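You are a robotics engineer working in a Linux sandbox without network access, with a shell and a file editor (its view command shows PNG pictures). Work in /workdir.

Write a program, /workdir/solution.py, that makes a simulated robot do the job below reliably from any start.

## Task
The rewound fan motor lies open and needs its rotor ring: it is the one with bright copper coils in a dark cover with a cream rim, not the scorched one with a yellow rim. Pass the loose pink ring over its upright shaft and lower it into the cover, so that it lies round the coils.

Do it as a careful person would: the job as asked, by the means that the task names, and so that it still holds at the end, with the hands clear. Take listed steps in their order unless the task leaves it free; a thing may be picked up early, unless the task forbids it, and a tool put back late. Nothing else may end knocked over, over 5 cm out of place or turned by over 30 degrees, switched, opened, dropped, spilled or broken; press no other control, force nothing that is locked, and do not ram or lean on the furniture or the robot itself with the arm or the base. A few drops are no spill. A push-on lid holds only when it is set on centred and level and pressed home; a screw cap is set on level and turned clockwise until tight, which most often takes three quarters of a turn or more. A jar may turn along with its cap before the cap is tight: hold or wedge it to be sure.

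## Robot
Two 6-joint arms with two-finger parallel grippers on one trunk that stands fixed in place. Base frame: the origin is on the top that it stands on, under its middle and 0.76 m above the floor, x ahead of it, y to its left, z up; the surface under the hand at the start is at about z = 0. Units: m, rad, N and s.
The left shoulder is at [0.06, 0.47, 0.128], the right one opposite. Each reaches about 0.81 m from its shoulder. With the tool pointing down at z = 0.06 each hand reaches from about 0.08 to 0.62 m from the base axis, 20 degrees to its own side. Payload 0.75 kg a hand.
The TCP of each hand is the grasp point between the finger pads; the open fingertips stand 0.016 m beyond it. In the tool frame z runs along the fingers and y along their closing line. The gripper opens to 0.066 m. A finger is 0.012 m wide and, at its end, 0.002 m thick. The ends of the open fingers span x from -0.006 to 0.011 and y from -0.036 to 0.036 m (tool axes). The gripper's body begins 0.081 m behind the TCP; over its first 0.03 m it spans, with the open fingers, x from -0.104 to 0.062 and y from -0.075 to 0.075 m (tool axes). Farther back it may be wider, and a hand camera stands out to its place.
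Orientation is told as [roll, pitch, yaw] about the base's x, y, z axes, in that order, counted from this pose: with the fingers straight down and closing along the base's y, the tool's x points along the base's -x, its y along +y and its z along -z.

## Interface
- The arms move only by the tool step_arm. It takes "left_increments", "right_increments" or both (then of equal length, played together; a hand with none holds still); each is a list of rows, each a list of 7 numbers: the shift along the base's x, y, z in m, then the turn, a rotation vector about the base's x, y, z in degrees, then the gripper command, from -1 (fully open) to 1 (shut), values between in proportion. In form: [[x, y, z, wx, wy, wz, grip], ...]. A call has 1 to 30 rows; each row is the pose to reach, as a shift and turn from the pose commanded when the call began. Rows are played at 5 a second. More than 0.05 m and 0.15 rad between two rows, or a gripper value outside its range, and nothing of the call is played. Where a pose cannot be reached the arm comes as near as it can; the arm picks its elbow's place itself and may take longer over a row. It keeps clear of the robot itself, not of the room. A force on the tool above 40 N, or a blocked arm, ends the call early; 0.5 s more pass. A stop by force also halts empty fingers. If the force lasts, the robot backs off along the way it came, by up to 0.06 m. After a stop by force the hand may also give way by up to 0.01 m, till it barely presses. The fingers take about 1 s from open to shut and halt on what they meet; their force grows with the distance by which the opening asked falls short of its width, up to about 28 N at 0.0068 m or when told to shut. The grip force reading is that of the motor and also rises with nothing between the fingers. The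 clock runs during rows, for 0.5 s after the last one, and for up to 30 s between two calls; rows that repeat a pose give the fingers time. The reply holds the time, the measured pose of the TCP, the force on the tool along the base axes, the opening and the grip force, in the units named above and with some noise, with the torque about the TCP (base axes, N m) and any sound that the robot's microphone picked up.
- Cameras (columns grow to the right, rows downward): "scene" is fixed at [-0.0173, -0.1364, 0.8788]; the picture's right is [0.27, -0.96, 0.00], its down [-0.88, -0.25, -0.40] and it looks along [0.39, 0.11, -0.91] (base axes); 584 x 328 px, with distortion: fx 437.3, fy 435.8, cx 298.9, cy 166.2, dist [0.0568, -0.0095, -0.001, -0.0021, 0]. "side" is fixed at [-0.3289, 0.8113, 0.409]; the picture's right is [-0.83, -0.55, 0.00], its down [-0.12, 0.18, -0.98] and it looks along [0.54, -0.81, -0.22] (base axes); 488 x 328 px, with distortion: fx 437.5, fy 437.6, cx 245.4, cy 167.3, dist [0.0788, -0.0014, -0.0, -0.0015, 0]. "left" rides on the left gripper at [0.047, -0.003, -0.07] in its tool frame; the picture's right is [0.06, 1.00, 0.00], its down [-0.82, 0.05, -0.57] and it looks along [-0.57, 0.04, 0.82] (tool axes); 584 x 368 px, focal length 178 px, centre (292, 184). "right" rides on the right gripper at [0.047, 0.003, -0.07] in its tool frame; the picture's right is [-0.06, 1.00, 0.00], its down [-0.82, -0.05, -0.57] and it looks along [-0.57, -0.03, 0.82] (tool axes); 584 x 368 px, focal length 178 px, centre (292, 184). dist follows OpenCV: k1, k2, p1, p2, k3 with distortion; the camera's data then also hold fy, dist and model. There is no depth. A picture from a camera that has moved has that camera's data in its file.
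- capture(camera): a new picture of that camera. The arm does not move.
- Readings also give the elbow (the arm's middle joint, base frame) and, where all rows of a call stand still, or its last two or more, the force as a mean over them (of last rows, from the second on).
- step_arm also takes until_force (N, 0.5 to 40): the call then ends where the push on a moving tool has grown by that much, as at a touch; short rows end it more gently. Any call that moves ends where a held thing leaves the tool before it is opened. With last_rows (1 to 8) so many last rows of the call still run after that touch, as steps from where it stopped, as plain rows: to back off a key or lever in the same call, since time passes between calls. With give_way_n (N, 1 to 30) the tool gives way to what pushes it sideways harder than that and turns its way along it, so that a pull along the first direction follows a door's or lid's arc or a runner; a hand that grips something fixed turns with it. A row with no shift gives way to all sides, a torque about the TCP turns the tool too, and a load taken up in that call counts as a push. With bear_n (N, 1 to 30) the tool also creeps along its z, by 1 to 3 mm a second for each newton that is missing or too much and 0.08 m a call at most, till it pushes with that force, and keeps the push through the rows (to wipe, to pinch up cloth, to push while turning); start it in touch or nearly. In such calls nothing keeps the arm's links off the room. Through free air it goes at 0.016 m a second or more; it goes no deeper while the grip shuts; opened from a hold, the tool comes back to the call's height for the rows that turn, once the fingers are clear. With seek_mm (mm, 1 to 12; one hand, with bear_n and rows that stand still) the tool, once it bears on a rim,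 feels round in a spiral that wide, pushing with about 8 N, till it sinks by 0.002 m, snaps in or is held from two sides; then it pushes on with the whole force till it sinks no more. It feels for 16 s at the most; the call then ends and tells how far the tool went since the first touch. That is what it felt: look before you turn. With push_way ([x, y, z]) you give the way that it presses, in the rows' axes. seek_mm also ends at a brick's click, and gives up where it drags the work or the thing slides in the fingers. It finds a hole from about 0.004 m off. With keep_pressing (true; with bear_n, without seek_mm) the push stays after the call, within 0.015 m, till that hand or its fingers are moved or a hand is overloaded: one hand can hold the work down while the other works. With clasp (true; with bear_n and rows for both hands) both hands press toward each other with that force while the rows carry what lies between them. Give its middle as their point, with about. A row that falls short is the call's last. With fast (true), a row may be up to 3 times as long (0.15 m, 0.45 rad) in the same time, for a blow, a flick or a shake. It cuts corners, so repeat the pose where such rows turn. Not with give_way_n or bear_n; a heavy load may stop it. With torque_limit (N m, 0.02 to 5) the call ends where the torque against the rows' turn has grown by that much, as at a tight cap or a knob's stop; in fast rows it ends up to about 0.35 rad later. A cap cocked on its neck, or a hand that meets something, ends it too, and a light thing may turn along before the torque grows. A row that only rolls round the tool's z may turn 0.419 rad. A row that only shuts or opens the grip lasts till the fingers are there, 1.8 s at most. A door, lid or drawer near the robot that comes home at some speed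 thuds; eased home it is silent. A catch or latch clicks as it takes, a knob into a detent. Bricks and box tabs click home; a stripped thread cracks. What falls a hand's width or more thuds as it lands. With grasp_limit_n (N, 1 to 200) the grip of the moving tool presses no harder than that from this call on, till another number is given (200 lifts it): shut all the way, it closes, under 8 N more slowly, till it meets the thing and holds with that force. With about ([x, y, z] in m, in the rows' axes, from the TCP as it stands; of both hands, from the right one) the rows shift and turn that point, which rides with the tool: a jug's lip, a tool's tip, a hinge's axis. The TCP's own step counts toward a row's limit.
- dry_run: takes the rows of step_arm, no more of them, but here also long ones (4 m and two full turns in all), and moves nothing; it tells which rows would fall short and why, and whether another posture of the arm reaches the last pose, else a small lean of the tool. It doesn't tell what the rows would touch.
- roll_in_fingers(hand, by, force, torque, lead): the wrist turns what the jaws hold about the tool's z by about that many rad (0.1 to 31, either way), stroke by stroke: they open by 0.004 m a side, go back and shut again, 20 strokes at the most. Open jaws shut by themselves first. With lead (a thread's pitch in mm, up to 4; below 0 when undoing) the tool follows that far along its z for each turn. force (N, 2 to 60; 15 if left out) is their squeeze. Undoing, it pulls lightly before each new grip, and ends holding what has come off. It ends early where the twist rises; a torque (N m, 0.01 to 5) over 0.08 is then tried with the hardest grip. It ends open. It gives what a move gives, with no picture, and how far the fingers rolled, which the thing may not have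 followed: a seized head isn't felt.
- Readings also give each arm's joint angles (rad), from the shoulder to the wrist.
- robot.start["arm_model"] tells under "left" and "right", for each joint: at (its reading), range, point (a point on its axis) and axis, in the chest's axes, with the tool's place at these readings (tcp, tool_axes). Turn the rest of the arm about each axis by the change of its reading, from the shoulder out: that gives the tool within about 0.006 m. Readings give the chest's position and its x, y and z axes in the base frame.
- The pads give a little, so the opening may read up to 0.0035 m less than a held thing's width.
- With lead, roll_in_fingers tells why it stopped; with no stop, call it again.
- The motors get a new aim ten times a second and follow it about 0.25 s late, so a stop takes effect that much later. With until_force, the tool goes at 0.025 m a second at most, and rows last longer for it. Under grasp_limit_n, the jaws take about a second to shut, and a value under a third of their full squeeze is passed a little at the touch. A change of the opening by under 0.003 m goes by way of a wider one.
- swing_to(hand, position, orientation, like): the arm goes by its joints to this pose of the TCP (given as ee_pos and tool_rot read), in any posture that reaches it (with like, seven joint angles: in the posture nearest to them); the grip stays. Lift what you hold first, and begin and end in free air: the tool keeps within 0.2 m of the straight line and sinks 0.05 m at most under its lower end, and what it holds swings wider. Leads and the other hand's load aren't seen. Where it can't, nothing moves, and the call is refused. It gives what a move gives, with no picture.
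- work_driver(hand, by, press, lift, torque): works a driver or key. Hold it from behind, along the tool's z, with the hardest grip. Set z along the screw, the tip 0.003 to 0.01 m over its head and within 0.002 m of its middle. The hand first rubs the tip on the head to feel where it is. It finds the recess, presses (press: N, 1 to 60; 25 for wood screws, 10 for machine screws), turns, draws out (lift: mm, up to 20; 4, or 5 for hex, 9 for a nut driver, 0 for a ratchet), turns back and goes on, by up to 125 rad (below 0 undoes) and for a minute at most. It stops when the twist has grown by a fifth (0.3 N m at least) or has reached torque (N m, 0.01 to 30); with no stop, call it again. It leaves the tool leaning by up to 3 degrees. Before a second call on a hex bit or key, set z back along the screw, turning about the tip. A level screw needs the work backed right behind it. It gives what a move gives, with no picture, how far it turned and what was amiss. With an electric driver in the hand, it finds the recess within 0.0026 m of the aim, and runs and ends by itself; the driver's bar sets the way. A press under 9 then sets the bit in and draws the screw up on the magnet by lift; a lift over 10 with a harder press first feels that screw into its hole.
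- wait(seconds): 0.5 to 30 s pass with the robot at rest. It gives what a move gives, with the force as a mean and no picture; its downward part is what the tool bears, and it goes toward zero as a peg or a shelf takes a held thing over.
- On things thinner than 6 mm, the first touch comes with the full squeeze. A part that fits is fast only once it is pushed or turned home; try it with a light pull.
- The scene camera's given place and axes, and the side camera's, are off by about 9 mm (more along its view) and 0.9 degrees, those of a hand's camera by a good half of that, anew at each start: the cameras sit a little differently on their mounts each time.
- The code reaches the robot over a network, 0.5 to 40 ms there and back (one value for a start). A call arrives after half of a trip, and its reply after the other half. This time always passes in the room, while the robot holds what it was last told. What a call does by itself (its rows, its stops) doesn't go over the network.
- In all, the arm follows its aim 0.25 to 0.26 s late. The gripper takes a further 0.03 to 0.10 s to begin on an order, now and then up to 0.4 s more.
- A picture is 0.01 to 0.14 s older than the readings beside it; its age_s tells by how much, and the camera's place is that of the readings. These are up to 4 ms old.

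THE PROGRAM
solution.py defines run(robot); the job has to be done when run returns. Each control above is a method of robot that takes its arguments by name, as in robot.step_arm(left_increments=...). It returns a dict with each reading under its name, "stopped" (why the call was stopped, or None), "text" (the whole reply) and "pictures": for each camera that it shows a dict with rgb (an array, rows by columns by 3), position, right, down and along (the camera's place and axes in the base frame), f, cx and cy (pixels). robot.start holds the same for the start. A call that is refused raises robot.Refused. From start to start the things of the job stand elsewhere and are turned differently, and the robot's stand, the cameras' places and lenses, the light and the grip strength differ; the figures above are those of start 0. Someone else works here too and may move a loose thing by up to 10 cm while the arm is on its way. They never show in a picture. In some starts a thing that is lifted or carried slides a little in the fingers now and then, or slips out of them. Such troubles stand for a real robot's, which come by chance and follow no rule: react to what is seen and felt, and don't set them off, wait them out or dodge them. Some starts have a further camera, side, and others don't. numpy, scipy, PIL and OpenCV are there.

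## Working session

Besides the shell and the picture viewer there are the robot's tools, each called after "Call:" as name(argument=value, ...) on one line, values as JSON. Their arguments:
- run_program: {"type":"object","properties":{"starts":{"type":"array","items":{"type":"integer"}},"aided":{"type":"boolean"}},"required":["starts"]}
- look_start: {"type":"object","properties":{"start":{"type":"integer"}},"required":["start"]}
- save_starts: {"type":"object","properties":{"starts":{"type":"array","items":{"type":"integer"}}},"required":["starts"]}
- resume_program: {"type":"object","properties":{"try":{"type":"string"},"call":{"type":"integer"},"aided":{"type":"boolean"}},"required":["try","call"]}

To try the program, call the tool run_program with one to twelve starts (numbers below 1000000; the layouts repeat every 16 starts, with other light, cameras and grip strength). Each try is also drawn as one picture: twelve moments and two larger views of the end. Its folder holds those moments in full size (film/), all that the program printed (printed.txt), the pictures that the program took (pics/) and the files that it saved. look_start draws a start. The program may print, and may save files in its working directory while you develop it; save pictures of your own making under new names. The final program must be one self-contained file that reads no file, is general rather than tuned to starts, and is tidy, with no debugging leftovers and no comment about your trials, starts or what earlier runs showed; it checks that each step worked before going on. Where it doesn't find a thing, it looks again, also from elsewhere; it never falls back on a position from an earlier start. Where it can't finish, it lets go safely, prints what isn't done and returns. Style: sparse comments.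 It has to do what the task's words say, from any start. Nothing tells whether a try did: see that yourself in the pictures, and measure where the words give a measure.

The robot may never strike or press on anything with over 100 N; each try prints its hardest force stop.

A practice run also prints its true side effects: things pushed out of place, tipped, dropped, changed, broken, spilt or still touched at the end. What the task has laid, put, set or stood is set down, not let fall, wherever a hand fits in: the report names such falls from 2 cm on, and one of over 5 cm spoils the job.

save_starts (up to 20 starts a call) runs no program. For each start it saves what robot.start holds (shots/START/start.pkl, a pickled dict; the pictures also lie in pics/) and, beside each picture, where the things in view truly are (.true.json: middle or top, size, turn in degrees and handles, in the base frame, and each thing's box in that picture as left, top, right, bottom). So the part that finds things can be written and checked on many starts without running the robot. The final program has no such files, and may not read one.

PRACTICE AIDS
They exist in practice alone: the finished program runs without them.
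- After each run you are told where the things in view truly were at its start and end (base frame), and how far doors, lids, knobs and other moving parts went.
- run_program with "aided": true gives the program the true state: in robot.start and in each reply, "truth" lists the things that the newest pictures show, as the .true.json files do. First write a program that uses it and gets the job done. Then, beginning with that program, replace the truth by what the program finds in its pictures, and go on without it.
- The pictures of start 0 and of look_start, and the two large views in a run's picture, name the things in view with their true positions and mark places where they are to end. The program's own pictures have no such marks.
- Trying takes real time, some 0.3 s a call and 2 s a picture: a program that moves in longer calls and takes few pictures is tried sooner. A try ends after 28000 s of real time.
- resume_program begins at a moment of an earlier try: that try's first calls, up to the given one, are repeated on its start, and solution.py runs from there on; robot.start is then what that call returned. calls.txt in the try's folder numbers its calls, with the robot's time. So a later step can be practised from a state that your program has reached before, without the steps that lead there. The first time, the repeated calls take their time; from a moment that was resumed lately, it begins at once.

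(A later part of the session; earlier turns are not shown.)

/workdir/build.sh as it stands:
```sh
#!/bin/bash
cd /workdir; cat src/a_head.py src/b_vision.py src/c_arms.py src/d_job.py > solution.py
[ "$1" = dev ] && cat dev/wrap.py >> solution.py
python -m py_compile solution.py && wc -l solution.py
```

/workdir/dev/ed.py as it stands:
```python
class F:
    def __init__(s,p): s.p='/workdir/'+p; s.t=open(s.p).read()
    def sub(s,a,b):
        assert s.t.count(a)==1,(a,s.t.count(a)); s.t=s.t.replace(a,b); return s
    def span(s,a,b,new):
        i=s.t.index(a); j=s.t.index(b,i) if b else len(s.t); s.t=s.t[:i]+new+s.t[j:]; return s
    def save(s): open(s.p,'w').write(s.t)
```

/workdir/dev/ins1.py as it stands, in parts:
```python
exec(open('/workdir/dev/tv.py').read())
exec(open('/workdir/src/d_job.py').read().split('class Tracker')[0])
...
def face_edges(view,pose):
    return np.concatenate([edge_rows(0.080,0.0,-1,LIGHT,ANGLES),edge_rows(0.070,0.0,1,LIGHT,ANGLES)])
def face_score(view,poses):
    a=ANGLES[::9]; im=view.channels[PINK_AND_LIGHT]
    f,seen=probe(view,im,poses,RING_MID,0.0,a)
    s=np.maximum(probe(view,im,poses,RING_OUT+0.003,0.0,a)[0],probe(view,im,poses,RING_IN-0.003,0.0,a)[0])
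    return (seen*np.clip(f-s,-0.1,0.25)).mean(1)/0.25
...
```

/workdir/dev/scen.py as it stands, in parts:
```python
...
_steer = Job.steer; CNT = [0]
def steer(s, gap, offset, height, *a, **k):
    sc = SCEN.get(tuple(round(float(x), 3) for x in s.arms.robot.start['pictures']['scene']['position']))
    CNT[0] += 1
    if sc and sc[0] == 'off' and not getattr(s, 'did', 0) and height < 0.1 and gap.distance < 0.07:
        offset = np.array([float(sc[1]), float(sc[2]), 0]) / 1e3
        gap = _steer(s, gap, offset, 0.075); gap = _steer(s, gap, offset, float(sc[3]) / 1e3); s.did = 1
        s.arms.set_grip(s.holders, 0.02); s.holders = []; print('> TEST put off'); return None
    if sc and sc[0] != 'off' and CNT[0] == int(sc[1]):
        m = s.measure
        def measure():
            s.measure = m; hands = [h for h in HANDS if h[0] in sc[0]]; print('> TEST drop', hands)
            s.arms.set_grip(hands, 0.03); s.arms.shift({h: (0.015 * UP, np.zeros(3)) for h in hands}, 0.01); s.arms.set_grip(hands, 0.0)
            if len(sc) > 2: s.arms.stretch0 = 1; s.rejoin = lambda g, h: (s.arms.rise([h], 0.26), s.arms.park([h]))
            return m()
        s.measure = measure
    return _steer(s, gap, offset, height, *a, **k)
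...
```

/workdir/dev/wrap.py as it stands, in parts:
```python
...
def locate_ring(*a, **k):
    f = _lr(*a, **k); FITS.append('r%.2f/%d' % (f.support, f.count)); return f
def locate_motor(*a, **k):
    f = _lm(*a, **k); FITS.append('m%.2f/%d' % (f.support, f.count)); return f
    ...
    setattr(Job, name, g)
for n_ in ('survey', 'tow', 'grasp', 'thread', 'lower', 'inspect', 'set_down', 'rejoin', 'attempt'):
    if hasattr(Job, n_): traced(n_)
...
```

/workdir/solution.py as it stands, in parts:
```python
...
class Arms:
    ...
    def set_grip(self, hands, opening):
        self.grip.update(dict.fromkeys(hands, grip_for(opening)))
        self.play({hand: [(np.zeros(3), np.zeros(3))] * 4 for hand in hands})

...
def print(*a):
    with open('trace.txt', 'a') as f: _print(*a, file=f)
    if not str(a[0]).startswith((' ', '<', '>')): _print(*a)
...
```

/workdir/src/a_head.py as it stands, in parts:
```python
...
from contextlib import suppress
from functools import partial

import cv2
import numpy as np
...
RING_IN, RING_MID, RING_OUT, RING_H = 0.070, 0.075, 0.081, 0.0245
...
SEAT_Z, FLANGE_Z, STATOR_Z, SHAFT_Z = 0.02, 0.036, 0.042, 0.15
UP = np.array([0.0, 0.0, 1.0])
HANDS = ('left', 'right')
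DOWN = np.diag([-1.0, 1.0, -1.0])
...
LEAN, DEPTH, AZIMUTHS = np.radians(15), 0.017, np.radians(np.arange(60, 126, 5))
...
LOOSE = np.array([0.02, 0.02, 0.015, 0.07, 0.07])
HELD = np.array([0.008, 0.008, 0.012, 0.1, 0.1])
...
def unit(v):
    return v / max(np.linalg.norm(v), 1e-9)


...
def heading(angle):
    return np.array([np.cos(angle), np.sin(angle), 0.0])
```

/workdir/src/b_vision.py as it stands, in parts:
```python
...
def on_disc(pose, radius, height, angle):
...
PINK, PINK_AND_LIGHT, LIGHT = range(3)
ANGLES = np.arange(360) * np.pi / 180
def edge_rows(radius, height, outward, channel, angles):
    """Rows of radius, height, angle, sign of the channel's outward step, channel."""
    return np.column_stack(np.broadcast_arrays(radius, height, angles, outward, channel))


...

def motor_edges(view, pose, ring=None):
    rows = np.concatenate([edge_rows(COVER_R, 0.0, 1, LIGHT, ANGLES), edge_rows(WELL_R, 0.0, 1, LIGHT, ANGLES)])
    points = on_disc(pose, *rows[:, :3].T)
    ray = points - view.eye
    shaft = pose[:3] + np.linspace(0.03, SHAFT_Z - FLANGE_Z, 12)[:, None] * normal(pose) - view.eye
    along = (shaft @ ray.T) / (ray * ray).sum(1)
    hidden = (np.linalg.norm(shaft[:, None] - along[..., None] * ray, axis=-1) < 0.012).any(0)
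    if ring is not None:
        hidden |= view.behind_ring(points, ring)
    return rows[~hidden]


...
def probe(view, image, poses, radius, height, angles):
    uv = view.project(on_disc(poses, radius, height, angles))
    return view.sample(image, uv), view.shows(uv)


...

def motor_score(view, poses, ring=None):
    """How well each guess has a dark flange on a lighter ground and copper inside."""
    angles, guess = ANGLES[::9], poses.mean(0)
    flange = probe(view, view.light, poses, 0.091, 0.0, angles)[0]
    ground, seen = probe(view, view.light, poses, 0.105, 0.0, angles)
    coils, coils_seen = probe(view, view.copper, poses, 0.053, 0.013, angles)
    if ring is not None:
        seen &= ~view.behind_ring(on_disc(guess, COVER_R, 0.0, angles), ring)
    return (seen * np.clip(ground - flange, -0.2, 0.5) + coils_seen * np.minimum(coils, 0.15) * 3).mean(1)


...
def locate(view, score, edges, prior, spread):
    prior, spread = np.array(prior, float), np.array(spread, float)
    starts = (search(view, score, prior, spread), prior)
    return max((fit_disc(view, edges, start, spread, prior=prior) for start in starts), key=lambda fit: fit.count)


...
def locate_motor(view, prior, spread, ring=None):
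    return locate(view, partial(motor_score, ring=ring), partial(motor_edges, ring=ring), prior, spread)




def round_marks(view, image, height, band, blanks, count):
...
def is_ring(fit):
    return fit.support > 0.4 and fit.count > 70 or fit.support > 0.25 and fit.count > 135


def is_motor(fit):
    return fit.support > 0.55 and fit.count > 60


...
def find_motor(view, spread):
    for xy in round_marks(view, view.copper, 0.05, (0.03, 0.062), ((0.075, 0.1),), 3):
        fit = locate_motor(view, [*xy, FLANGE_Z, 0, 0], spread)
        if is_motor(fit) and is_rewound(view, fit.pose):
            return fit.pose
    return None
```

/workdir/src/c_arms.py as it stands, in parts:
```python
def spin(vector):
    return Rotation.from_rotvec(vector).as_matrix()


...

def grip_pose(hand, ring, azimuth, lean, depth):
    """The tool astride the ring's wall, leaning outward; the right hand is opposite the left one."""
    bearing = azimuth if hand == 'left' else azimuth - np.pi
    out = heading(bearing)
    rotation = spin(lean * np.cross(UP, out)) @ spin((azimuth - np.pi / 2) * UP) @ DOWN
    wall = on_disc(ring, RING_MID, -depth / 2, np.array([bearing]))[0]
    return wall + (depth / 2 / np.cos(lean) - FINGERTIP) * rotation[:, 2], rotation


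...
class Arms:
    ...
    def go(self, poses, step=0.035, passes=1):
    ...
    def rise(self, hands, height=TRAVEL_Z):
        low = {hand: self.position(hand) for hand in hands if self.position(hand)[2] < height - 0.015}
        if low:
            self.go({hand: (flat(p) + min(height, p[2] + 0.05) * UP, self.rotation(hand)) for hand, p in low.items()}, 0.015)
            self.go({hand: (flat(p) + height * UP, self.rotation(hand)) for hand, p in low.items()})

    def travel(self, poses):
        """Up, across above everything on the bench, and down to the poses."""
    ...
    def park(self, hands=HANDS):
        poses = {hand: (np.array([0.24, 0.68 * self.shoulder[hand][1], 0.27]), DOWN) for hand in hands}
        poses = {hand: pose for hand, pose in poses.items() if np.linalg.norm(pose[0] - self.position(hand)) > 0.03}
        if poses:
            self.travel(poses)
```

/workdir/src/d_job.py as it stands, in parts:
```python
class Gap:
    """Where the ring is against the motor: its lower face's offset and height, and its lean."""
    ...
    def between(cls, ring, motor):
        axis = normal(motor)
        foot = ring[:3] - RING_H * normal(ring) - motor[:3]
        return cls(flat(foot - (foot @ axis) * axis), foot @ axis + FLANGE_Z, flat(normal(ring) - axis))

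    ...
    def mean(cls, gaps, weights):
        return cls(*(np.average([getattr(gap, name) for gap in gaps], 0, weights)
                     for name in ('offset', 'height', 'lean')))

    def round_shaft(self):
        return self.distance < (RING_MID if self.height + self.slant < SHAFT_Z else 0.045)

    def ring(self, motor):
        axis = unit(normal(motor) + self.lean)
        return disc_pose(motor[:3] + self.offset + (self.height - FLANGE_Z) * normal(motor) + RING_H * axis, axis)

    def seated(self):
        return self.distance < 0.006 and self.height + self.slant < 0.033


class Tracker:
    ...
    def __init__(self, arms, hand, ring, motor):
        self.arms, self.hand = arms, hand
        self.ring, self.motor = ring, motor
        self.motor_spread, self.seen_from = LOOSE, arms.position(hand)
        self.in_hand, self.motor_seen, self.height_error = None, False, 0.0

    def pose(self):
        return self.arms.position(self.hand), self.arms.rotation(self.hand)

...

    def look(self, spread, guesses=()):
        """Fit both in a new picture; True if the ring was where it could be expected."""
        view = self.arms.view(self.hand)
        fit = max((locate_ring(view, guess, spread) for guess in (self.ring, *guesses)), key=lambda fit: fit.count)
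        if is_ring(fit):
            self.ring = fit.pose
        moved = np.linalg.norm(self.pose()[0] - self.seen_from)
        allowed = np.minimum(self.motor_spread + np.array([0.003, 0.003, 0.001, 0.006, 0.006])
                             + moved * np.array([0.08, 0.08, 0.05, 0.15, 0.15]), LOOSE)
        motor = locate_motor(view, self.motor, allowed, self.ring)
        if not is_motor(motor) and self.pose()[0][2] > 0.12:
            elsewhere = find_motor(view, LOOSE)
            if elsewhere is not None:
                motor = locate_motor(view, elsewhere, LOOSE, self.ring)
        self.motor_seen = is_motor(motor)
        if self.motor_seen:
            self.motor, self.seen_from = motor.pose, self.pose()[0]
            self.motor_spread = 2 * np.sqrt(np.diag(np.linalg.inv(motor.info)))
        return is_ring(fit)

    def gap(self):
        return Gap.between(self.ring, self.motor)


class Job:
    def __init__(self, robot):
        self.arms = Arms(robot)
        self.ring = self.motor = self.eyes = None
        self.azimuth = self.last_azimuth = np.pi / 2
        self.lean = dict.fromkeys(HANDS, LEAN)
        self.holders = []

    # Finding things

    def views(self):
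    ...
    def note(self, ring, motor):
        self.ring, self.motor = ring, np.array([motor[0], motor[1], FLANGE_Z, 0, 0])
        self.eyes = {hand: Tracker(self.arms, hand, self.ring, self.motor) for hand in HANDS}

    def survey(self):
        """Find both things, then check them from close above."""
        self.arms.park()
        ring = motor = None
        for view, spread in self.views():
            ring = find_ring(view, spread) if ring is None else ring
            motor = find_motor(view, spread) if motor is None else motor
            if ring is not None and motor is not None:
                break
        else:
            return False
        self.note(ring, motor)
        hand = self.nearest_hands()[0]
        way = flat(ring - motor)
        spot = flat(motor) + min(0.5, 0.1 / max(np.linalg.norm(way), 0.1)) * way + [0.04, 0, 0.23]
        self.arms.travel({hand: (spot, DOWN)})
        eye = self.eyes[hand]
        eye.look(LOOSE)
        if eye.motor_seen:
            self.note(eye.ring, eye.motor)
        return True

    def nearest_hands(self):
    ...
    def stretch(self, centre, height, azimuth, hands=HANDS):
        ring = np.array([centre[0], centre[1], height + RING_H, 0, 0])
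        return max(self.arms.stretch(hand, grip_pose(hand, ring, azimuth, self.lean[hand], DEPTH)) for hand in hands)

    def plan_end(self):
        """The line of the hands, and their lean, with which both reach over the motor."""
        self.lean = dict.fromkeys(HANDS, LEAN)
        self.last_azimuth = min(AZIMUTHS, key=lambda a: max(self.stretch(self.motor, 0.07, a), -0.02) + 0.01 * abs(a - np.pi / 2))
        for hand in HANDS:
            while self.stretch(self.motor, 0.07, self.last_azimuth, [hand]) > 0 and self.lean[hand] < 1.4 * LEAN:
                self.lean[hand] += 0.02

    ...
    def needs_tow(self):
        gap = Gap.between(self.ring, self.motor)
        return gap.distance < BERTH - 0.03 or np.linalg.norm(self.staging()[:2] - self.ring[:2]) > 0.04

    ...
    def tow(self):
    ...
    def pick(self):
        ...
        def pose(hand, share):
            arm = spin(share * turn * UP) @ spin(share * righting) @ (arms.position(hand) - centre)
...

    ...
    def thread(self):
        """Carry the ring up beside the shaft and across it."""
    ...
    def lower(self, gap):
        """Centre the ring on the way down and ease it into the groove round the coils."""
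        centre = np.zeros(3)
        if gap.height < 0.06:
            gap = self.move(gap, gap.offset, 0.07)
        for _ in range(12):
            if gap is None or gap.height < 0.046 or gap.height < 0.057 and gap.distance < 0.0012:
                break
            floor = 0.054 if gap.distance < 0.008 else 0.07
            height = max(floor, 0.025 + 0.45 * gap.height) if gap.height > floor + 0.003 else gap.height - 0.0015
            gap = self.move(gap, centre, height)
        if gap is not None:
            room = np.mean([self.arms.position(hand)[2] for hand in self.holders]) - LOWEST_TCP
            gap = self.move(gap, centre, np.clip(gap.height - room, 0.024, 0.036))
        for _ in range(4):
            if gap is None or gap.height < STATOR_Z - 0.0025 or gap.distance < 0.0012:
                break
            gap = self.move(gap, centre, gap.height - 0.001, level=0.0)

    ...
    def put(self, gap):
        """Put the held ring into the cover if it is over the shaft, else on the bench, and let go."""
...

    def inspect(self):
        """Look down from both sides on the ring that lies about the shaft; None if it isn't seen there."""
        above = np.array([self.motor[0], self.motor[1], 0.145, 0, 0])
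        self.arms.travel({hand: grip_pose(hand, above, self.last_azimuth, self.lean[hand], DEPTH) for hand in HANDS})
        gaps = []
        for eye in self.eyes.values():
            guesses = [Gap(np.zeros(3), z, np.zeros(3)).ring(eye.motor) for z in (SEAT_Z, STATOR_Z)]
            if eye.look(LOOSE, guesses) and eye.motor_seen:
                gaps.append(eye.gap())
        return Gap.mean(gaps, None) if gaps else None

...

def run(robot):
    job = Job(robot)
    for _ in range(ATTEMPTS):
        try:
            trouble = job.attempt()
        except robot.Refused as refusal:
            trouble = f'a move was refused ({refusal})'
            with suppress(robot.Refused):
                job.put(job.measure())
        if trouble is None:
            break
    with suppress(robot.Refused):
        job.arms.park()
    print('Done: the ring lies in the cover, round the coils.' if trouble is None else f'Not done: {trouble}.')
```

```bash
cd /workdir; export OMP_NUM_THREADS=1; cat > /tmp/e.py <<'EOF'
import sys; sys.path.insert(0,'/workdir/dev')
from ed import F
f=F('src/b_vision.py')
f.sub('''def motor_edges(view, pose, ring=None):''','''def face_edges(view, pose):
    """All that shows of a ring down in the dark cover: its bright top face."""
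    return np.concatenate([edge_rows(0.08, 0.0, -1, LIGHT, ANGLES), edge_rows(RING_IN, 0.0, 1, LIGHT, ANGLES)])


def motor_edges(view, pose, ring=None):''')
f.sub('''def motor_score(view, poses, ring=None):''','''def face_score(view, poses):
    (face, seen), (outside, _), (inside, _) = (probe(view, view.channels[PINK_AND_LIGHT], poses, radius, 0.0, ANGLES[::9])
                                               for radius in (RING_MID, RING_OUT + 0.003, RING_IN - 0.003))
    return 4 * (seen * np.clip(face - np.maximum(outside, inside), -0.1, 0.25)).mean(1)


def motor_score(view, poses, ring=None):''')
f.sub('''partial(motor_edges, ring=ring), prior, spread)



''','''partial(motor_edges, ring=ring), prior, spread)

''')
f.save()
f=F('src/d_job.py')
f.sub('''        return self.distance < 0.006 and self.height + self.slant < 0.033
''','''        return self.distance < 0.005 and self.height + self.slant < SEAT_Z + 0.006

    def cocked(self):
        """Down in the cover on one side, still on its ledge on the other."""
        return self.distance < 0.007 and self.height - self.slant < SEAT_Z + 0.008 and self.slant > 0.003
''')
f.sub("self.in_hand, self.motor_seen, self.height_error = None, False, 0.0","self.in_hand, self.motor_seen, self.motor_points, self.height_error = None, False, 0, 0.0")
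f.span("    def look(self, spread, guesses=()):","    def gap(self):",'''    def look(self, spread, sunk=False):
        """Fit both in a new picture; True if the ring was where it could be expected."""
        view = self.arms.view(self.hand)
        fit = locate_ring(view, self.ring, spread)
        if is_ring(fit):
            self.ring = fit.pose
        moved = np.linalg.norm(self.pose()[0] - self.seen_from)
        allowed = np.minimum(self.motor_spread + np.array([0.003, 0.003, 0.001, 0.006, 0.006])
                             + moved * np.array([0.08, 0.08, 0.05, 0.15, 0.15]), LOOSE)
        motor = locate_motor(view, self.motor, allowed, self.ring)
        if sunk:
            seat = Gap(np.zeros(3), SEAT_Z + 0.005, np.zeros(3)).ring(motor.pose if is_motor(motor) else self.motor)
            face = locate(view, face_score, face_edges, seat, HELD)
            if face.support > max(fit.support, 0.5):
                fit, self.ring = face, face.pose
                motor = locate_motor(view, self.motor, allowed, self.ring)
        if not is_motor(motor) and self.pose()[0][2] > 0.12:
            elsewhere = find_motor(view, LOOSE)
            if elsewhere is not None:
                motor = locate_motor(view, elsewhere, LOOSE, self.ring)
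        self.motor_seen, self.motor_points = is_motor(motor), motor.count
        if self.motor_seen:
            self.motor, self.seen_from = motor.pose, self.pose()[0]
            self.motor_spread = 2 * np.sqrt(np.diag(np.linalg.inv(motor.info)))
        return is_ring(fit)

''')
f.sub('''        self.holders = []

    # Finding''','''        self.holders = []
        self.resting, self.nudges = None, 0

    # Finding''')
f.sub('''            self.note(eye.ring, eye.motor)
        return True''','''            self.note(eye.ring, eye.motor)
        self.plan_end()
        return True''')
f.sub("if gap is None or gap.height < STATOR_Z - 0.0025 or gap.distance < 0.0012:","if gap is None or gap.height + gap.slant < FLANGE_Z + 0.003 or gap.distance < 0.0012:")
f.span("    def inspect(self):","def run(robot):",'''    def fetch(self):
        """Pick the ring up and put it in; returns what went wrong, if anything."""
        picked = self.pick()
        if self.put(self.thread() if picked else None):
            return None
        return 'the ring was not brought over the shaft' if picked else 'the ring could not be grasped'

    # Checking the result

    def inspect(self):
        """Look down from both sides; how the ring lies about the shaft, or None if it isn't seen there."""
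        above = np.array([self.motor[0], self.motor[1], 0.165, 0, 0])
        self.arms.travel({hand: grip_pose(hand, above, self.last_azimuth, self.lean[hand], DEPTH) for hand in HANDS})
        eyes = [eye for eye in self.eyes.values()
                if eye.look(LOOSE, sunk=True) and eye.motor_seen and eye.gap().round_shaft()]
        return max(eyes, key=lambda eye: eye.motor_points).gap() if eyes else None

    def nudge(self, gap):
        """Push the high side of a cocked ring inward with shut fingers, so that it leaves the ledge."""
        arms = self.arms

        def merit(choice):
            hand, azimuth = choice
            beyond = arms.stretch(hand, grip_pose(hand, self.ring + [0, 0, 0.03, 0, 0], azimuth, LEAN, DEPTH))
            return -outward(hand, azimuth) @ unit(gap.lean) - 0.15 * abs(azimuth - np.pi / 2) - 30 * max(beyond + 0.02, 0)

        hand, azimuth = max(product(HANDS, np.radians(np.arange(20, 161, 10))), key=merit)
        eye = self.eyes[hand]

        def beside(out, above):
            position, rotation = grip_pose(hand, gap.ring(eye.motor), azimuth, LEAN, 0.01)
            return {hand: (position + out * outward(hand, azimuth) + above * UP, rotation)}

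        arms.park([other for other in HANDS if other != hand])
        arms.grip[hand] = 1.0
        if arms.travel(beside(0.005, 0.065)):
            eye.look(LOOSE, sunk=True)
            if arms.go(beside(0.026, 0.02), 0.015) and arms.go(beside(0.026, 0.0), 0.008, passes=2):
                arms.go(beside(0.002 - 0.003 * min(self.nudges, 3), 0.0), 0.003, passes=2)
                arms.go(beside(0.026, 0.005), 0.008)
        arms.rise([hand], 0.14)
        self.nudges += 1

    def attempt(self):
        """One go at what is left to do; returns what is amiss, or None once the ring is seen in its seat."""
        gap, self.resting, trouble = self.resting, None, None
        if gap is not None:
            self.ring = gap.ring(self.motor)
            trouble = self.nudge(gap) if gap.cocked() else self.fetch()
        elif not self.survey():
            trouble = 'the ring or the rewound motor was not found'
        elif not Gap.between(self.ring, self.motor).round_shaft():
            towed = not self.needs_tow() or self.tow()
            trouble = self.fetch() if towed else 'the ring could not be slid within reach of both hands'
        if trouble is not None:
            return trouble
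        self.resting = self.inspect()
        if self.resting is None:
            return 'the ring could not be made out on the motor'
        return None if self.resting.seated() else 'the ring is over the shaft but not down in the cover'


''')
f.save()
f=F('src/c_arms.py')
f.sub('''def grip_pose(hand, ring, azimuth, lean, depth):
    """The tool astride the ring's wall, leaning outward; the right hand is opposite the left one."""
    bearing = azimuth if hand == 'left' else azimuth - np.pi
    out = heading(bearing)
    rotation = spin(lean * np.cross(UP, out)) @ spin((azimuth - np.pi / 2) * UP) @ DOWN
    wall = on_disc(ring, RING_MID, -depth / 2, np.array([bearing]))[0]
''','''def outward(hand, azimuth):
    """The way from the ring's middle to a hand; the right hand is opposite the left one."""
    return heading(azimuth if hand == 'left' else azimuth - np.pi)


def grip_pose(hand, ring, azimuth, lean, depth):
    """The tool astride the ring's wall, leaning outward."""
    out = outward(hand, azimuth)
    rotation = spin(lean * np.cross(UP, out)) @ spin((azimuth - np.pi / 2) * UP) @ DOWN
    wall = on_disc(ring, RING_MID, -depth / 2, np.arctan2(out[1:2], out[0]))[0]
''').save()
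F('src/a_head.py').sub("from functools import partial\n","from functools import partial\nfrom itertools import product\n").save()
F('dev/wrap.py').sub("'rejoin', 'attempt')","'rejoin', 'attempt', 'nudge')").save()
EOF
python /tmp/e.py; ./build.sh dev; grep -n "" runs/023_start12/calls.txt | sed -n '70,76p' | cut -c1-120;  grep -n "" runs/023_start9/calls.txt | sed -n '120,126p' | cut -c1-120; grep -n "" runs/022_start7/calls.txt | sed -n '50,56p' | cut -c1-120
```

```text
961 solution.py
70:70 96.8 s capture
71:71 101.0 s step_arm
72:72 102.4 s step_arm
73:73 103.3 s step_arm
74:74 105.2 s step_arm
75:75 106.4 s step_arm
76:76 107.1 s step_arm
120:120 182.4 s capture
121:121 185.7 s step_arm
122:122 187.0 s step_arm
123:123 188.0 s step_arm
124:124 188.9 s step_arm
125:125 189.7 s step_arm
126:126 189.7 s capture
50:50 73.3 s step_arm
51:51 75.0 s step_arm
52:52 76.0 s step_arm
53:53 77.9 s step_arm
54:54 79.2 s step_arm
55:55 80.0 s step_arm
56:56 80.7 s step_arm
```

Call:
resume_program(try="023_start12", call=73, aided=true)

```text
start 12: the program ran to its end; ended at 130 s after 19 calls; force stops 0; side effects: none; picture: runs/024_start12/film.png
truly, at the start (base frame, m): old fan rotor ring middle [0.262, -0.187, 0.012], turned -100.0 degrees; rewound fan bottom cover middle [0.29, 0.02, 0.018], turned 90.0 degrees; rewound fan stator middle [0.29, 0.02, 0.077], turned 90.0 degrees; leather wallet middle [0.478, -0.312, 0.014], turned 76.0 degrees; slot insulating paper middle [0.45, -0.212, 0.0]; thin screwdriver middle [0.421, 0.076, 0.006], turned -143.0 degrees; hexagonal pot middle [0.443, 0.165, 0.02], turned 96.0 degrees; finned motor housing middle [0.542, -0.085, 0.067], turned 90.0 degrees; plastic tub middle [0.3, -0.41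, 0.043], turned 90.0 degrees; combination pliers handle middle [0.37, 0.257, 0.007], turned to 0.0 degrees (shut 0.0, open 32.0); combination pliers middle [0.351, 0.264, 0.007], turned -144.0 degrees; grey fan top cover middle [0.258, 0.322, 0.073], turned 130.0 degrees; short screwdriver middle [0.424, 0.252, 0.01], turned -128.0 degrees; grey fan stator middle [0.258, 0.322, 0.093], turned 130.0 degrees; grey fan bottom cover middle [0.258, 0.322, 0.034], turned 130.0 degrees; old fan top cover middle [0.603, 0.168, 0.057], turned 90.0 degrees
truly, at the end (base frame, m): old fan rotor ring middle [0.291, 0.021, 0.032], turned -123.0 degrees; rewound fan bottom cover middle [0.29, 0.021, 0.018], turned 90.0 degrees; grey fan top cover middle [0.258, 0.322, 0.073], turned 130.0 degrees; grey fan stator middle [0.258, 0.322, 0.093], turned 130.0 degrees; grey fan bottom cover middle [0.258, 0.322, 0.034], turned 130.0 degrees; plastic tub middle [0.3, -0.41, 0.043], turned 90.0 degrees; notebook middle [0.29, 0.359, 0.008], turned 50.0 degrees; combination pliers middle [0.351, 0.264, 0.007], turned -144.0 degrees; combination pliers handle middle [0.37, 0.257, 0.007], turned to 0.0 degrees (shut 0.0, open 32.0); steel scale pan middle [0.36, 0.496, 0.056], turned 90.0 degrees; pin punch middle [0.41, 0.35, 0.004], turned -137.0 degrees; wire scale middle [0.294, 0.525, 0.017], turned 70.0 degrees; short screwdriver middle [0.424, 0.252, 0.01], turned -128.0 degrees; tare key middle [0.204, 0.558, 0.021], slid to -0.0 (shut 0.0, open 0.002); leather wallet middle [0.478, -0.312, 0.014], turned 76.0 degrees; slot insulating paper middle [0.45, -0.212, 0.0]
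truly, parts that move: combination pliers handle turns from 0 (shut) to 32 (open) degrees: 0 at the start, 0 to 0 on the way, 0 at the end; tare key slides from 0 (shut) to 2 (open) mm: -0 at the start, -0 to -0 on the way, -0 at the end
Done: the ring lies in the cover, round the coils.
```

```bash
cd /workdir; cut -c1-150 runs/024_start12/trace.txt
```

```text
> attempt #0 t103
> survey #0 t103
  #9 r T[   1    0  20 t0] [2.0 0.8 20.8 l-1.6,1.2] r0.56/160 m0.83/123 z231 o65.8 F[-14 -22 -12]
< survey True az90/90 []
> inspect #9 t114
  #13 l T[   1    0  20 t0] [1.6 0.0 21.7 l-0.3,0.1] r0.45/127 m0.87/97 m0.81/97 z159 o65.8 F[ 3 -6  4]
  #14 r T[   1    0  20 t0] [1.3 -0.5 19.8 l-0.4,-0.3] r0.58/158 m0.86/104 m0.89/106 z163 o65.8 F[ 9 16  4]
< inspect [1.3 -0.5 19.8 l-0.4,-0.3] az90/90 []
< attempt None az90/90 []
Done: the ring lies in the cover, round the coils.
```

Call:
resume_program(try="023_start9", call=123, aided=true)

```text
start 9: the program ran to its end; ended at 218 s after 20 calls; force stops 0; side effects: none; picture: runs/025_start9/film.png
truly, at the start (base frame, m): old fan rotor ring middle [0.306, -0.132, 0.012], turned -89.0 degrees; rewound fan bottom cover middle [0.29, 0.07, 0.018], turned 90.0 degrees; rewound fan stator middle [0.29, 0.07, 0.077], turned 90.0 degrees; thin screwdriver middle [0.421, 0.126, 0.006], turned -143.0 degrees; hexagonal pot middle [0.443, 0.215, 0.02], turned 96.0 degrees; slot insulating paper middle [0.45, -0.162, 0.0]; plastic tub middle [0.3, -0.36, 0.043], turned 90.0 degrees; combination pliers handle middle [0.37, 0.307, 0.007], turned to 0.0 degrees (shut 0.0, open 32.0); leather wallet middle [0.478, -0.262, 0.014], turned 76.0 degrees; combination pliers middle [0.351, 0.314, 0.007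], turned -144.0 degrees; finned motor housing middle [0.542, -0.035, 0.067], turned 90.0 degrees; grey fan top cover middle [0.258, 0.372, 0.073], turned 130.0 degrees; grey fan stator middle [0.258, 0.372, 0.093], turned 130.0 degrees; short screwdriver middle [0.424, 0.302, 0.01], turned -128.0 degrees; grey fan bottom cover middle [0.258, 0.372, 0.034], turned 130.0 degrees; old fan top cover middle [0.603, 0.218, 0.057], turned 90.0 degrees
truly, at the end (base frame, m): old fan rotor ring middle [0.291, 0.072, 0.032], turned -124.0 degrees; rewound fan bottom cover middle [0.29, 0.071, 0.018], turned 90.0 degrees; grey fan top cover middle [0.258, 0.372, 0.073], turned 130.0 degrees; grey fan stator middle [0.258, 0.372, 0.093], turned 130.0 degrees; grey fan bottom cover middle [0.258, 0.372, 0.034], turned 130.0 degrees; plastic tub middle [0.3, -0.36, 0.043], turned 90.0 degrees; notebook middle [0.29, 0.409, 0.008], turned 50.0 degrees; combination pliers middle [0.351, 0.314, 0.007], turned -144.0 degrees; combination pliers handle middle [0.37, 0.307, 0.007], turned to 0.0 degrees (shut 0.0, open 32.0); pin punch middle [0.41, 0.4, 0.004], turned -137.0 degrees; short screwdriver middle [0.424, 0.302, 0.01], turned -128.0 degrees; steel scale pan middle [0.36, 0.546, 0.056], turned 90.0 degrees; hexagonal pot middle [0.443, 0.215, 0.02], turned 96.0 degrees; rewound fan stator middle [0.29, 0.071, 0.078], turned 90.0 degrees; leather wallet middle [0.478, -0.262, 0.014], turned 76.0 degrees; wire scale middle [0.294, 0.575, 0.017], turned 70.0 degrees
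truly, parts that move: combination pliers handle turns from 0 (shut) to 32 (open) degrees: 0 at the start, 0 to 0 on the way, 0 at the end
Done: the ring lies in the cover, round the coils.
```

Call:
resume_program(try="022_start7", call=58, aided=true)

```text
start 7: the program ran to its end; ended at 114 s after 18 calls; force stops 0; side effects: fan rotor was dropped, not set down; old fan rotor ring was let fall 9 cm into its place; picture: runs/026_start7/film.png
truly, at the start (base frame, m): old fan rotor ring middle [0.281, -0.229, 0.012], turned -118.0 degrees; rewound fan bottom cover middle [0.34, 0.02, 0.018], turned 90.0 degrees; rewound fan stator middle [0.34, 0.02, 0.077], turned 90.0 degrees; thin screwdriver middle [0.471, 0.076, 0.006], turned -143.0 degrees; hexagonal pot middle [0.493, 0.165, 0.02], turned 96.0 degrees; combination pliers handle middle [0.419, 0.258, 0.007], turned to 0.0 degrees (shut 0.0, open 32.0); grey fan top cover middle [0.308, 0.322, 0.073], turned 130.0 degrees; combination pliers middle [0.401, 0.264, 0.007], turned -144.0 degrees; grey fan stator middle [0.308, 0.322, 0.093], turned 130.0 degrees; grey fan bottom cover middle [0.308, 0.322, 0.034], turned 130.0 degrees; short screwdriver middle [0.474, 0.252, 0.01], turned -128.0 degrees; finned motor housing middle [0.592, -0.085, 0.067], turned 90.0 degrees; plastic tub middle [0.35, -0.41, 0.043], turned 90.0 degrees; slot insulating paper middle [0.5, -0.212, 0.0]; notebook middle [0.34, 0.359, 0.008], turned 50.0 degrees; old fan top cover middle [0.653, 0.168, 0.057], turned 90.0 degrees
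truly, at the end (base frame, m): old fan rotor ring middle [0.341, 0.02, 0.032], turned -139.0 degrees; rewound fan bottom cover middle [0.341, 0.02, 0.018], turned 90.0 degrees; grey fan top cover middle [0.308, 0.322, 0.073], turned 130.0 degrees; grey fan stator middle [0.308, 0.322, 0.093], turned 130.0 degrees; grey fan bottom cover middle [0.308, 0.322, 0.034], turned 130.0 degrees; plastic tub middle [0.35, -0.41, 0.043], turned 90.0 degrees; notebook middle [0.34, 0.359, 0.008], turned 50.0 degrees; combination pliers middle [0.401, 0.264, 0.007], turned -144.0 degrees; combination pliers handle middle [0.419, 0.258, 0.007], turned to 0.0 degrees (shut 0.0, open 32.0); steel scale pan middle [0.41, 0.496, 0.056], turned 90.0 degrees; wire scale middle [0.343, 0.525, 0.017], turned 70.0 degrees; tare key middle [0.254, 0.558, 0.021], slid to -0.0 (shut 0.0, open 0.002); pin punch middle [0.46, 0.35, 0.004], turned -137.0 degrees; short screwdriver middle [0.474, 0.252, 0.01], turned -128.0 degrees; old capacitor middle [0.478, 0.44, 0.01], turned 62.0 degrees; leather wallet middle [0.528, -0.312, 0.014], turned 76.0 degrees
truly, parts that move: combination pliers handle turns from 0 (shut) to 32 (open) degrees: 0 at the start, 0 to 0 on the way, 0 at the end; tare key slides from 0 (shut) to 2 (open) mm: -0 at the start, -0 to -0 on the way, -0 at the end
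Done: the ring lies in the cover, round the coils.
```

```bash
cd /workdir; cut -c1-130 runs/025_start9/trace.txt runs/026_start7/trace.txt | grep '#.* T\|nudge'; python - <<'EOF'
import sys; sys.path.insert(0,'/workdir/dev')
from ed import F
F('dev/scen.py').sub('''    if sc and sc[0] != 'off' and CNT''','''    if sc and sc[0] == 'cock' and not getattr(s, 'did', 0) and height < 0.04:
        way = heading(np.radians(float(sc[1]))); gap = _steer(s, gap, 0.003 * way, 0.056)
        gap.lean = gap.lean + 0.09 * way; gap = _steer(s, gap, 0.0035 * way, 0.045)
        gap = _steer(s, gap, 0.004 * way, 0.033, level=0.0); s.did = 1
        s.arms.set_grip(s.holders, 0.02); s.holders = []; print('> TEST cocked'); return None
    if sc and sc[0] not in ('off', 'cock') and CNT''').save()
EOF
./build.sh dev; python dev/scen.py 0:cock:0 1:cock:180 5:cock:70 6:cock:-40 8:cock:-130 >> solution.py; python -m py_compile solution.py
```

```text
  #10 r T[   1    1  20 t0] [-0.4 -1.6 26.0 l0.5,1.2] r0.59/145 m0.91/126 z229 o65.9 F[-1  0  2]
  #14 l T[   1    1  20 t0] [1.2 0.6 21.1 l0.3,-0.5] r0.46/127 m0.87/95 m0.90/98 z162 o65.8 F[-2  2  2]
  #15 r T[   1    1  20 t0] [0.7 1.1 19.6 l-0.0,-0.5] r0.62/179 m0.87/96 m0.91/106 z163 o65.9 F[10 16  2]
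  #8 r T[   0    0  20 t0] [-0.4 -3.0 27.6 l-0.4,1.1] r0.55/135 m0.87/123 z230 o66.2 F[-13 -19 -12]
  #12 l T[   0    0  20 t0] [-20.8 -15.3 28.4 l-0.3,2.0] r0.31/112 m0.34/38 m0.83/52 m0.52/120 m0.21/53 m0.52/120 z161 o66.1 F[ 5 
  #13 r T[   0    0  20 t0] [0.4 -0.6 20.1 l0.3,-0.4] r0.53/149 m0.88/100 m0.88/100 z162 o66.2 F[11 14  1]
961 solution.py
```

Call:
run_program(starts=[0,1,5,6,8], aided=true)

```text
start 0: the program ran to its end; ended at 180 s after 122 calls; force stops 0; side effects: none; picture: runs/027_start0/film.png
truly, at the start (base frame, m): old fan rotor ring middle [0.351, -0.204, 0.012], turned 89.0 degrees; rewound fan bottom cover middle [0.34, 0.02, 0.018], turned 90.0 degrees; rewound fan stator middle [0.34, 0.02, 0.077], turned 90.0 degrees; plastic tub middle [0.35, -0.41, 0.043], turned 90.0 degrees; thin screwdriver middle [0.471, 0.076, 0.006], turned -143.0 degrees; hexagonal pot middle [0.493, 0.165, 0.02], turned 96.0 degrees; slot insulating paper middle [0.5, -0.212, 0.0]; grey fan top cover middle [0.308, 0.322, 0.073], turned 130.0 degrees; combination pliers handle middle [0.42, 0.257, 0.007], turned to 0.0 degrees (shut 0.0, open 32.0); leather wallet middle [0.528, -0.312, 0.014], turned 76.0 degrees; combination pliers middle [0.401, 0.264, 0.007], turned -144.0 degrees; grey fan stator middle [0.308, 0.322, 0.093], turned 130.0 degrees; grey fan bottom cover middle [0.308, 0.322, 0.034], turned 130.0 degrees; short screwdriver middle [0.474, 0.252, 0.01], turned -128.0 degrees; finned motor housing middle [0.592, -0.085, 0.067], turned 90.0 degrees; notebook middle [0.34, 0.359, 0.008], turned 50.0 degrees
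truly, at the end (base frame, m): old fan rotor ring middle [0.34, 0.02, 0.032], turned 80.0 degrees; rewound fan bottom cover middle [0.34, 0.021, 0.018], turned 90.0 degrees; grey fan top cover middle [0.308, 0.322, 0.073], turned 130.0 degrees; grey fan stator middle [0.308, 0.322, 0.093], turned 130.0 degrees; grey fan bottom cover middle [0.308, 0.322, 0.034], turned 130.0 degrees; plastic tub middle [0.35, -0.41, 0.043], turned 90.0 degrees; notebook middle [0.34, 0.359, 0.008], turned 50.0 degrees; combination pliers middle [0.401, 0.264, 0.007], turned -144.0 degrees; combination pliers handle middle [0.42, 0.257, 0.007], turned to 0.0 degrees (shut 0.0, open 32.0); steel scale pan middle [0.41, 0.496, 0.056], turned 90.0 degrees; tare key middle [0.254, 0.558, 0.021], slid to -0.0 (shut 0.0, open 0.002); wire scale middle [0.344, 0.525, 0.017], turned 70.0 degrees; pin punch middle [0.46, 0.35, 0.004], turned -137.0 degrees; short screwdriver middle [0.474, 0.252, 0.01], turned -128.0 degrees; old capacitor middle [0.478, 0.44, 0.01], turned 62.0 degrees; leather wallet middle [0.528, -0.312, 0.014], turned 76.0 degrees
truly, parts that move: combination pliers handle turns from 0 (shut) to 32 (open) degrees: 0 at the start, 0 to 0 on the way, 0 at the end; tare key slides from 0 (shut) to 2 (open) mm: -0 at the start, -0 to -0 on the way, -0 at the end
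Done: the ring lies in the cover, round the coils.

start 1: the program ran to its end; ended at 123 s after 83 calls; force stops 0; side effects: none; picture: runs/027_start1/film.png
truly, at the start (base frame, m): old fan rotor ring middle [0.311, -0.136, 0.012], turned -7.0 degrees; rewound fan bottom cover middle [0.34, 0.07, 0.018], turned 90.0 degrees; rewound fan stator middle [0.34, 0.07, 0.077], turned 90.0 degrees; thin screwdriver middle [0.471, 0.126, 0.006], turned -143.0 degrees; hexagonal pot middle [0.493, 0.215, 0.02], turned 96.0 degrees; slot insulating paper middle [0.5, -0.162, 0.0]; grey fan top cover middle [0.308, 0.372, 0.073], turned 130.0 degrees; plastic tub middle [0.35, -0.36, 0.043], turned 90.0 degrees; combination pliers handle middle [0.42, 0.307, 0.007], turned to 0.0 degrees (shut 0.0, open 32.0); grey fan stator middle [0.308, 0.372, 0.093], turned 130.0 degrees; combination pliers middle [0.401, 0.314, 0.007], turned -144.0 degrees; grey fan bottom cover middle [0.308, 0.372, 0.034], turned 130.0 degrees; leather wallet middle [0.528, -0.262, 0.014], turned 76.0 degrees; finned motor housing middle [0.592, -0.035, 0.067], turned 90.0 degrees; short screwdriver middle [0.474, 0.302, 0.01], turned -128.0 degrees; notebook middle [0.34, 0.409, 0.008], turned 50.0 degrees
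truly, at the end (base frame, m): old fan rotor ring middle [0.339, 0.07, 0.032], turned -33.0 degrees; rewound fan bottom cover middle [0.34, 0.07, 0.018], turned 90.0 degrees; grey fan top cover middle [0.308, 0.372, 0.073], turned 130.0 degrees; grey fan stator middle [0.308, 0.372, 0.093], turned 130.0 degrees; grey fan bottom cover middle [0.308, 0.372, 0.034], turned 130.0 degrees; plastic tub middle [0.35, -0.36, 0.043], turned 90.0 degrees; notebook middle [0.34, 0.409, 0.008], turned 50.0 degrees; combination pliers middle [0.401, 0.314, 0.007], turned -144.0 degrees; combination pliers handle middle [0.42, 0.307, 0.007], turned to 0.0 degrees (shut 0.0, open 32.0); pin punch middle [0.46, 0.4, 0.004], turned -137.0 degrees; steel scale pan middle [0.41, 0.546, 0.056], turned 90.0 degrees; rewound fan stator middle [0.34, 0.07, 0.078], turned 90.0 degrees; short screwdriver middle [0.474, 0.302, 0.01], turned -128.0 degrees; wire scale middle [0.344, 0.575, 0.017], turned 70.0 degrees; hexagonal pot middle [0.493, 0.215, 0.02], turned 96.0 degrees; old capacitor middle [0.478, 0.49, 0.01], turned 62.0 degrees
truly, parts that move: combination pliers handle turns from 0 (shut) to 32 (open) degrees: 0 at the start, 0 to 0 on the way, 0 at the end
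Done: the ring lies in the cover, round the coils.

start 5: the program ran to its end; ended at 232 s after 158 calls; force stops 0; side effects: none; picture: runs/027_start5/film.png
truly, at the start (base frame, m): old fan rotor ring middle [0.297, -0.24, 0.012], turned -17.0 degrees; rewound fan bottom cover middle [0.34, 0.02, 0.018], turned 90.0 degrees; rewound fan stator middle [0.34, 0.02, 0.077], turned 90.0 degrees; thin screwdriver middle [0.471, 0.076, 0.006], turned -143.0 degrees; hexagonal pot middle [0.493, 0.165, 0.02], turned 96.0 degrees; grey fan top cover middle [0.308, 0.322, 0.073], turned 130.0 degrees; combination pliers handle middle [0.419, 0.258, 0.007], turned to 0.0 degrees (shut 0.0, open 32.0); grey fan stator middle [0.308, 0.322, 0.093], turned 130.0 degrees; combination pliers middle [0.401, 0.264, 0.007], turned -144.0 degrees; grey fan bottom cover middle [0.308, 0.322, 0.034], turned 130.0 degrees; short screwdriver middle [0.474, 0.252, 0.01], turned -128.0 degrees; plastic tub middle [0.35, -0.41, 0.043], turned 90.0 degrees; finned motor housing middle [0.592, -0.085, 0.067], turned 90.0 degrees; notebook middle [0.34, 0.359, 0.008], turned 50.0 degrees; slot insulating paper middle [0.5, -0.212, 0.0]; old fan top cover middle [0.653, 0.168, 0.057], turned 90.0 degrees
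truly, at the end (base frame, m): old fan rotor ring middle [0.338, 0.023, 0.032], turned -35.0 degrees; rewound fan bottom cover middle [0.337, 0.022, 0.018], turned 90.0 degrees; grey fan top cover middle [0.308, 0.322, 0.073], turned 130.0 degrees; grey fan stator middle [0.308, 0.322, 0.093], turned 130.0 degrees; grey fan bottom cover middle [0.308, 0.322, 0.034], turned 130.0 degrees; plastic tub middle [0.35, -0.41, 0.043], turned 90.0 degrees; notebook middle [0.34, 0.359, 0.008], turned 50.0 degrees; combination pliers middle [0.401, 0.264, 0.007], turned -144.0 degrees; combination pliers handle middle [0.419, 0.258, 0.007], turned to 0.0 degrees (shut 0.0, open 32.0); steel scale pan middle [0.41, 0.496, 0.056], turned 90.0 degrees; wire scale middle [0.343, 0.525, 0.017], turned 70.0 degrees; pin punch middle [0.46, 0.35, 0.004], turned -137.0 degrees; short screwdriver middle [0.474, 0.252, 0.01], turned -128.0 degrees; old capacitor middle [0.478, 0.44, 0.01], turned 62.0 degrees; leather wallet middle [0.528, -0.312, 0.014], turned 76.0 degrees; slot insulating paper middle [0.5, -0.212, 0.0]
truly, parts that move: combination pliers handle turns from 0 (shut) to 32 (open) degrees: 0 at the start, 0 to 0 on the way, 0 at the end
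Done: the ring lies in the cover, round the coils.

start 6: the program ran to its end; ended at 160 s after 112 calls; force stops 0; side effects: none; picture: runs/027_start6/film.png
truly, at the start (base frame, m): old fan rotor ring middle [0.288, -0.103, 0.012], turned -76.0 degrees; rewound fan bottom cover middle [0.34, 0.12, 0.018], turned 90.0 degrees; rewound fan stator middle [0.34, 0.12, 0.077], turned 90.0 degrees; slot insulating paper middle [0.5, -0.112, 0.0]; grey fan top cover middle [0.308, 0.422, 0.073], turned 130.0 degrees; finned motor housing middle [0.592, 0.015, 0.067], turned 90.0 degrees; thin screwdriver middle [0.471, 0.176, 0.006], turned -143.0 degrees; grey fan stator middle [0.308, 0.422, 0.093], turned 130.0 degrees; hexagonal pot middle [0.493, 0.265, 0.02], turned 96.0 degrees; combination pliers handle middle [0.419, 0.358, 0.007], turned to 0.0 degrees (shut 0.0, open 32.0); grey fan bottom cover middle [0.308, 0.422, 0.034], turned 130.0 degrees; plastic tub middle [0.35, -0.31, 0.043], turned 90.0 degrees; combination pliers middle [0.401, 0.364, 0.007], turned -144.0 degrees; leather wallet middle [0.528, -0.212, 0.014], turned 76.0 degrees; short screwdriver middle [0.474, 0.352, 0.01], turned -128.0 degrees; notebook middle [0.34, 0.459, 0.008], turned 50.0 degrees
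truly, at the end (base frame, m): old fan rotor ring middle [0.341, 0.118, 0.032], turned -96.0 degrees; rewound fan bottom cover middle [0.34, 0.119, 0.018], turned 92.0 degrees; grey fan top cover middle [0.308, 0.422, 0.073], turned 130.0 degrees; plastic tub middle [0.35, -0.31, 0.043], turned 90.0 degrees; grey fan bottom cover middle [0.308, 0.422, 0.034], turned 130.0 degrees; notebook middle [0.34, 0.459, 0.008], turned 50.0 degrees; combination pliers middle [0.401, 0.364, 0.007], turned -144.0 degrees; combination pliers handle middle [0.419, 0.358, 0.007], turned to 0.0 degrees (shut 0.0, open 32.0); rewound fan stator middle [0.34, 0.119, 0.077], turned 92.0 degrees; hexagonal pot middle [0.493, 0.265, 0.02], turned 96.0 degrees; short screwdriver middle [0.474, 0.352, 0.01], turned -128.0 degrees; pin punch middle [0.46, 0.45, 0.004], turned -137.0 degrees; thin screwdriver middle [0.471, 0.176, 0.006], turned -143.0 degrees; parts tray middle [0.43, -0.55, 0.013], turned 90.0 degrees; steel scale pan middle [0.41, 0.596, 0.056], turned 90.0 degrees; leather wallet middle [0.528, -0.212, 0.014], turned 76.0 degrees
truly, parts that move: combination pliers handle turns from 0 (shut) to 32 (open) degrees: 0 at the start, 0 to 0 on the way, 0 at the end
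Done: the ring lies in the cover, round the coils.

start 8: the program ran to its end; ended at 468 s after 347 calls; force stops 1, the hardest at 43 N; side effects: none; picture: runs/027_start8/film.png
truly, at the start (base frame, m): old fan rotor ring middle [0.266, -0.108, 0.012], turned 178.0 degrees; rewound fan bottom cover middle [0.34, 0.17, 0.018], turned 90.0 degrees; slot insulating paper middle [0.5, -0.062, 0.0]; rewound fan stator middle [0.34, 0.17, 0.077], turned 90.0 degrees; plastic tub middle [0.35, -0.26, 0.043], turned 90.0 degrees; leather wallet middle [0.528, -0.162, 0.014], turned 76.0 degrees; finned motor housing middle [0.592, 0.065, 0.067], turned 90.0 degrees; grey fan top cover middle [0.308, 0.472, 0.073], turned 130.0 degrees; grey fan stator middle [0.308, 0.472, 0.093], turned 130.0 degrees; hexagonal pot middle [0.493, 0.315, 0.02], turned 96.0 degrees; grey fan bottom cover middle [0.308, 0.472, 0.034], turned 130.0 degrees; combination pliers handle middle [0.419, 0.408, 0.007], turned to 0.0 degrees (shut 0.0, open 32.0); thin screwdriver middle [0.471, 0.226, 0.006], turned -143.0 degrees; combination pliers middle [0.401, 0.414, 0.007], turned -144.0 degrees; short screwdriver middle [0.474, 0.402, 0.01], turned -128.0 degrees; notebook middle [0.34, 0.509, 0.008], turned 50.0 degrees
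truly, at the end (base frame, m): old fan rotor ring middle [0.334, 0.129, 0.04], turned 130.0 degrees; rewound fan bottom cover middle [0.384, 0.224, 0.018], turned 86.0 degrees; grey fan top cover middle [0.308, 0.472, 0.073], turned 130.0 degrees; plastic tub middle [0.35, -0.26, 0.043], turned 90.0 degrees; grey fan stator middle [0.308, 0.472, 0.093], turned 130.0 degrees; grey fan bottom cover middle [0.308, 0.472, 0.034], turned 130.0 degrees; rewound fan stator middle [0.384, 0.224, 0.077], turned 86.0 degrees; combination pliers middle [0.401, 0.414, 0.007], turned -144.0 degrees; combination pliers handle middle [0.419, 0.408, 0.007], turned to 0.0 degrees (shut 0.0, open 32.0); notebook middle [0.34, 0.509, 0.008], turned 50.0 degrees; hexagonal pot middle [0.501, 0.322, 0.02], turned 95.0 degrees; oil can middle [0.255, -0.64, 0.093], turned 110.0 degrees; parts tray middle [0.43, -0.5, 0.013], turned 90.0 degrees; thin screwdriver middle [0.473, 0.224, 0.008], turned -142.0 degrees; short screwdriver middle [0.474, 0.402, 0.01], turned -128.0 degrees; pin punch middle [0.46, 0.5, 0.004], turned -137.0 degrees
truly, parts that move: combination pliers handle turns from 0 (shut) to 32 (open) degrees: 0 at the start, 0 to 0 on the way, 0 at the end
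Not done: the ring could not be grasped.
```

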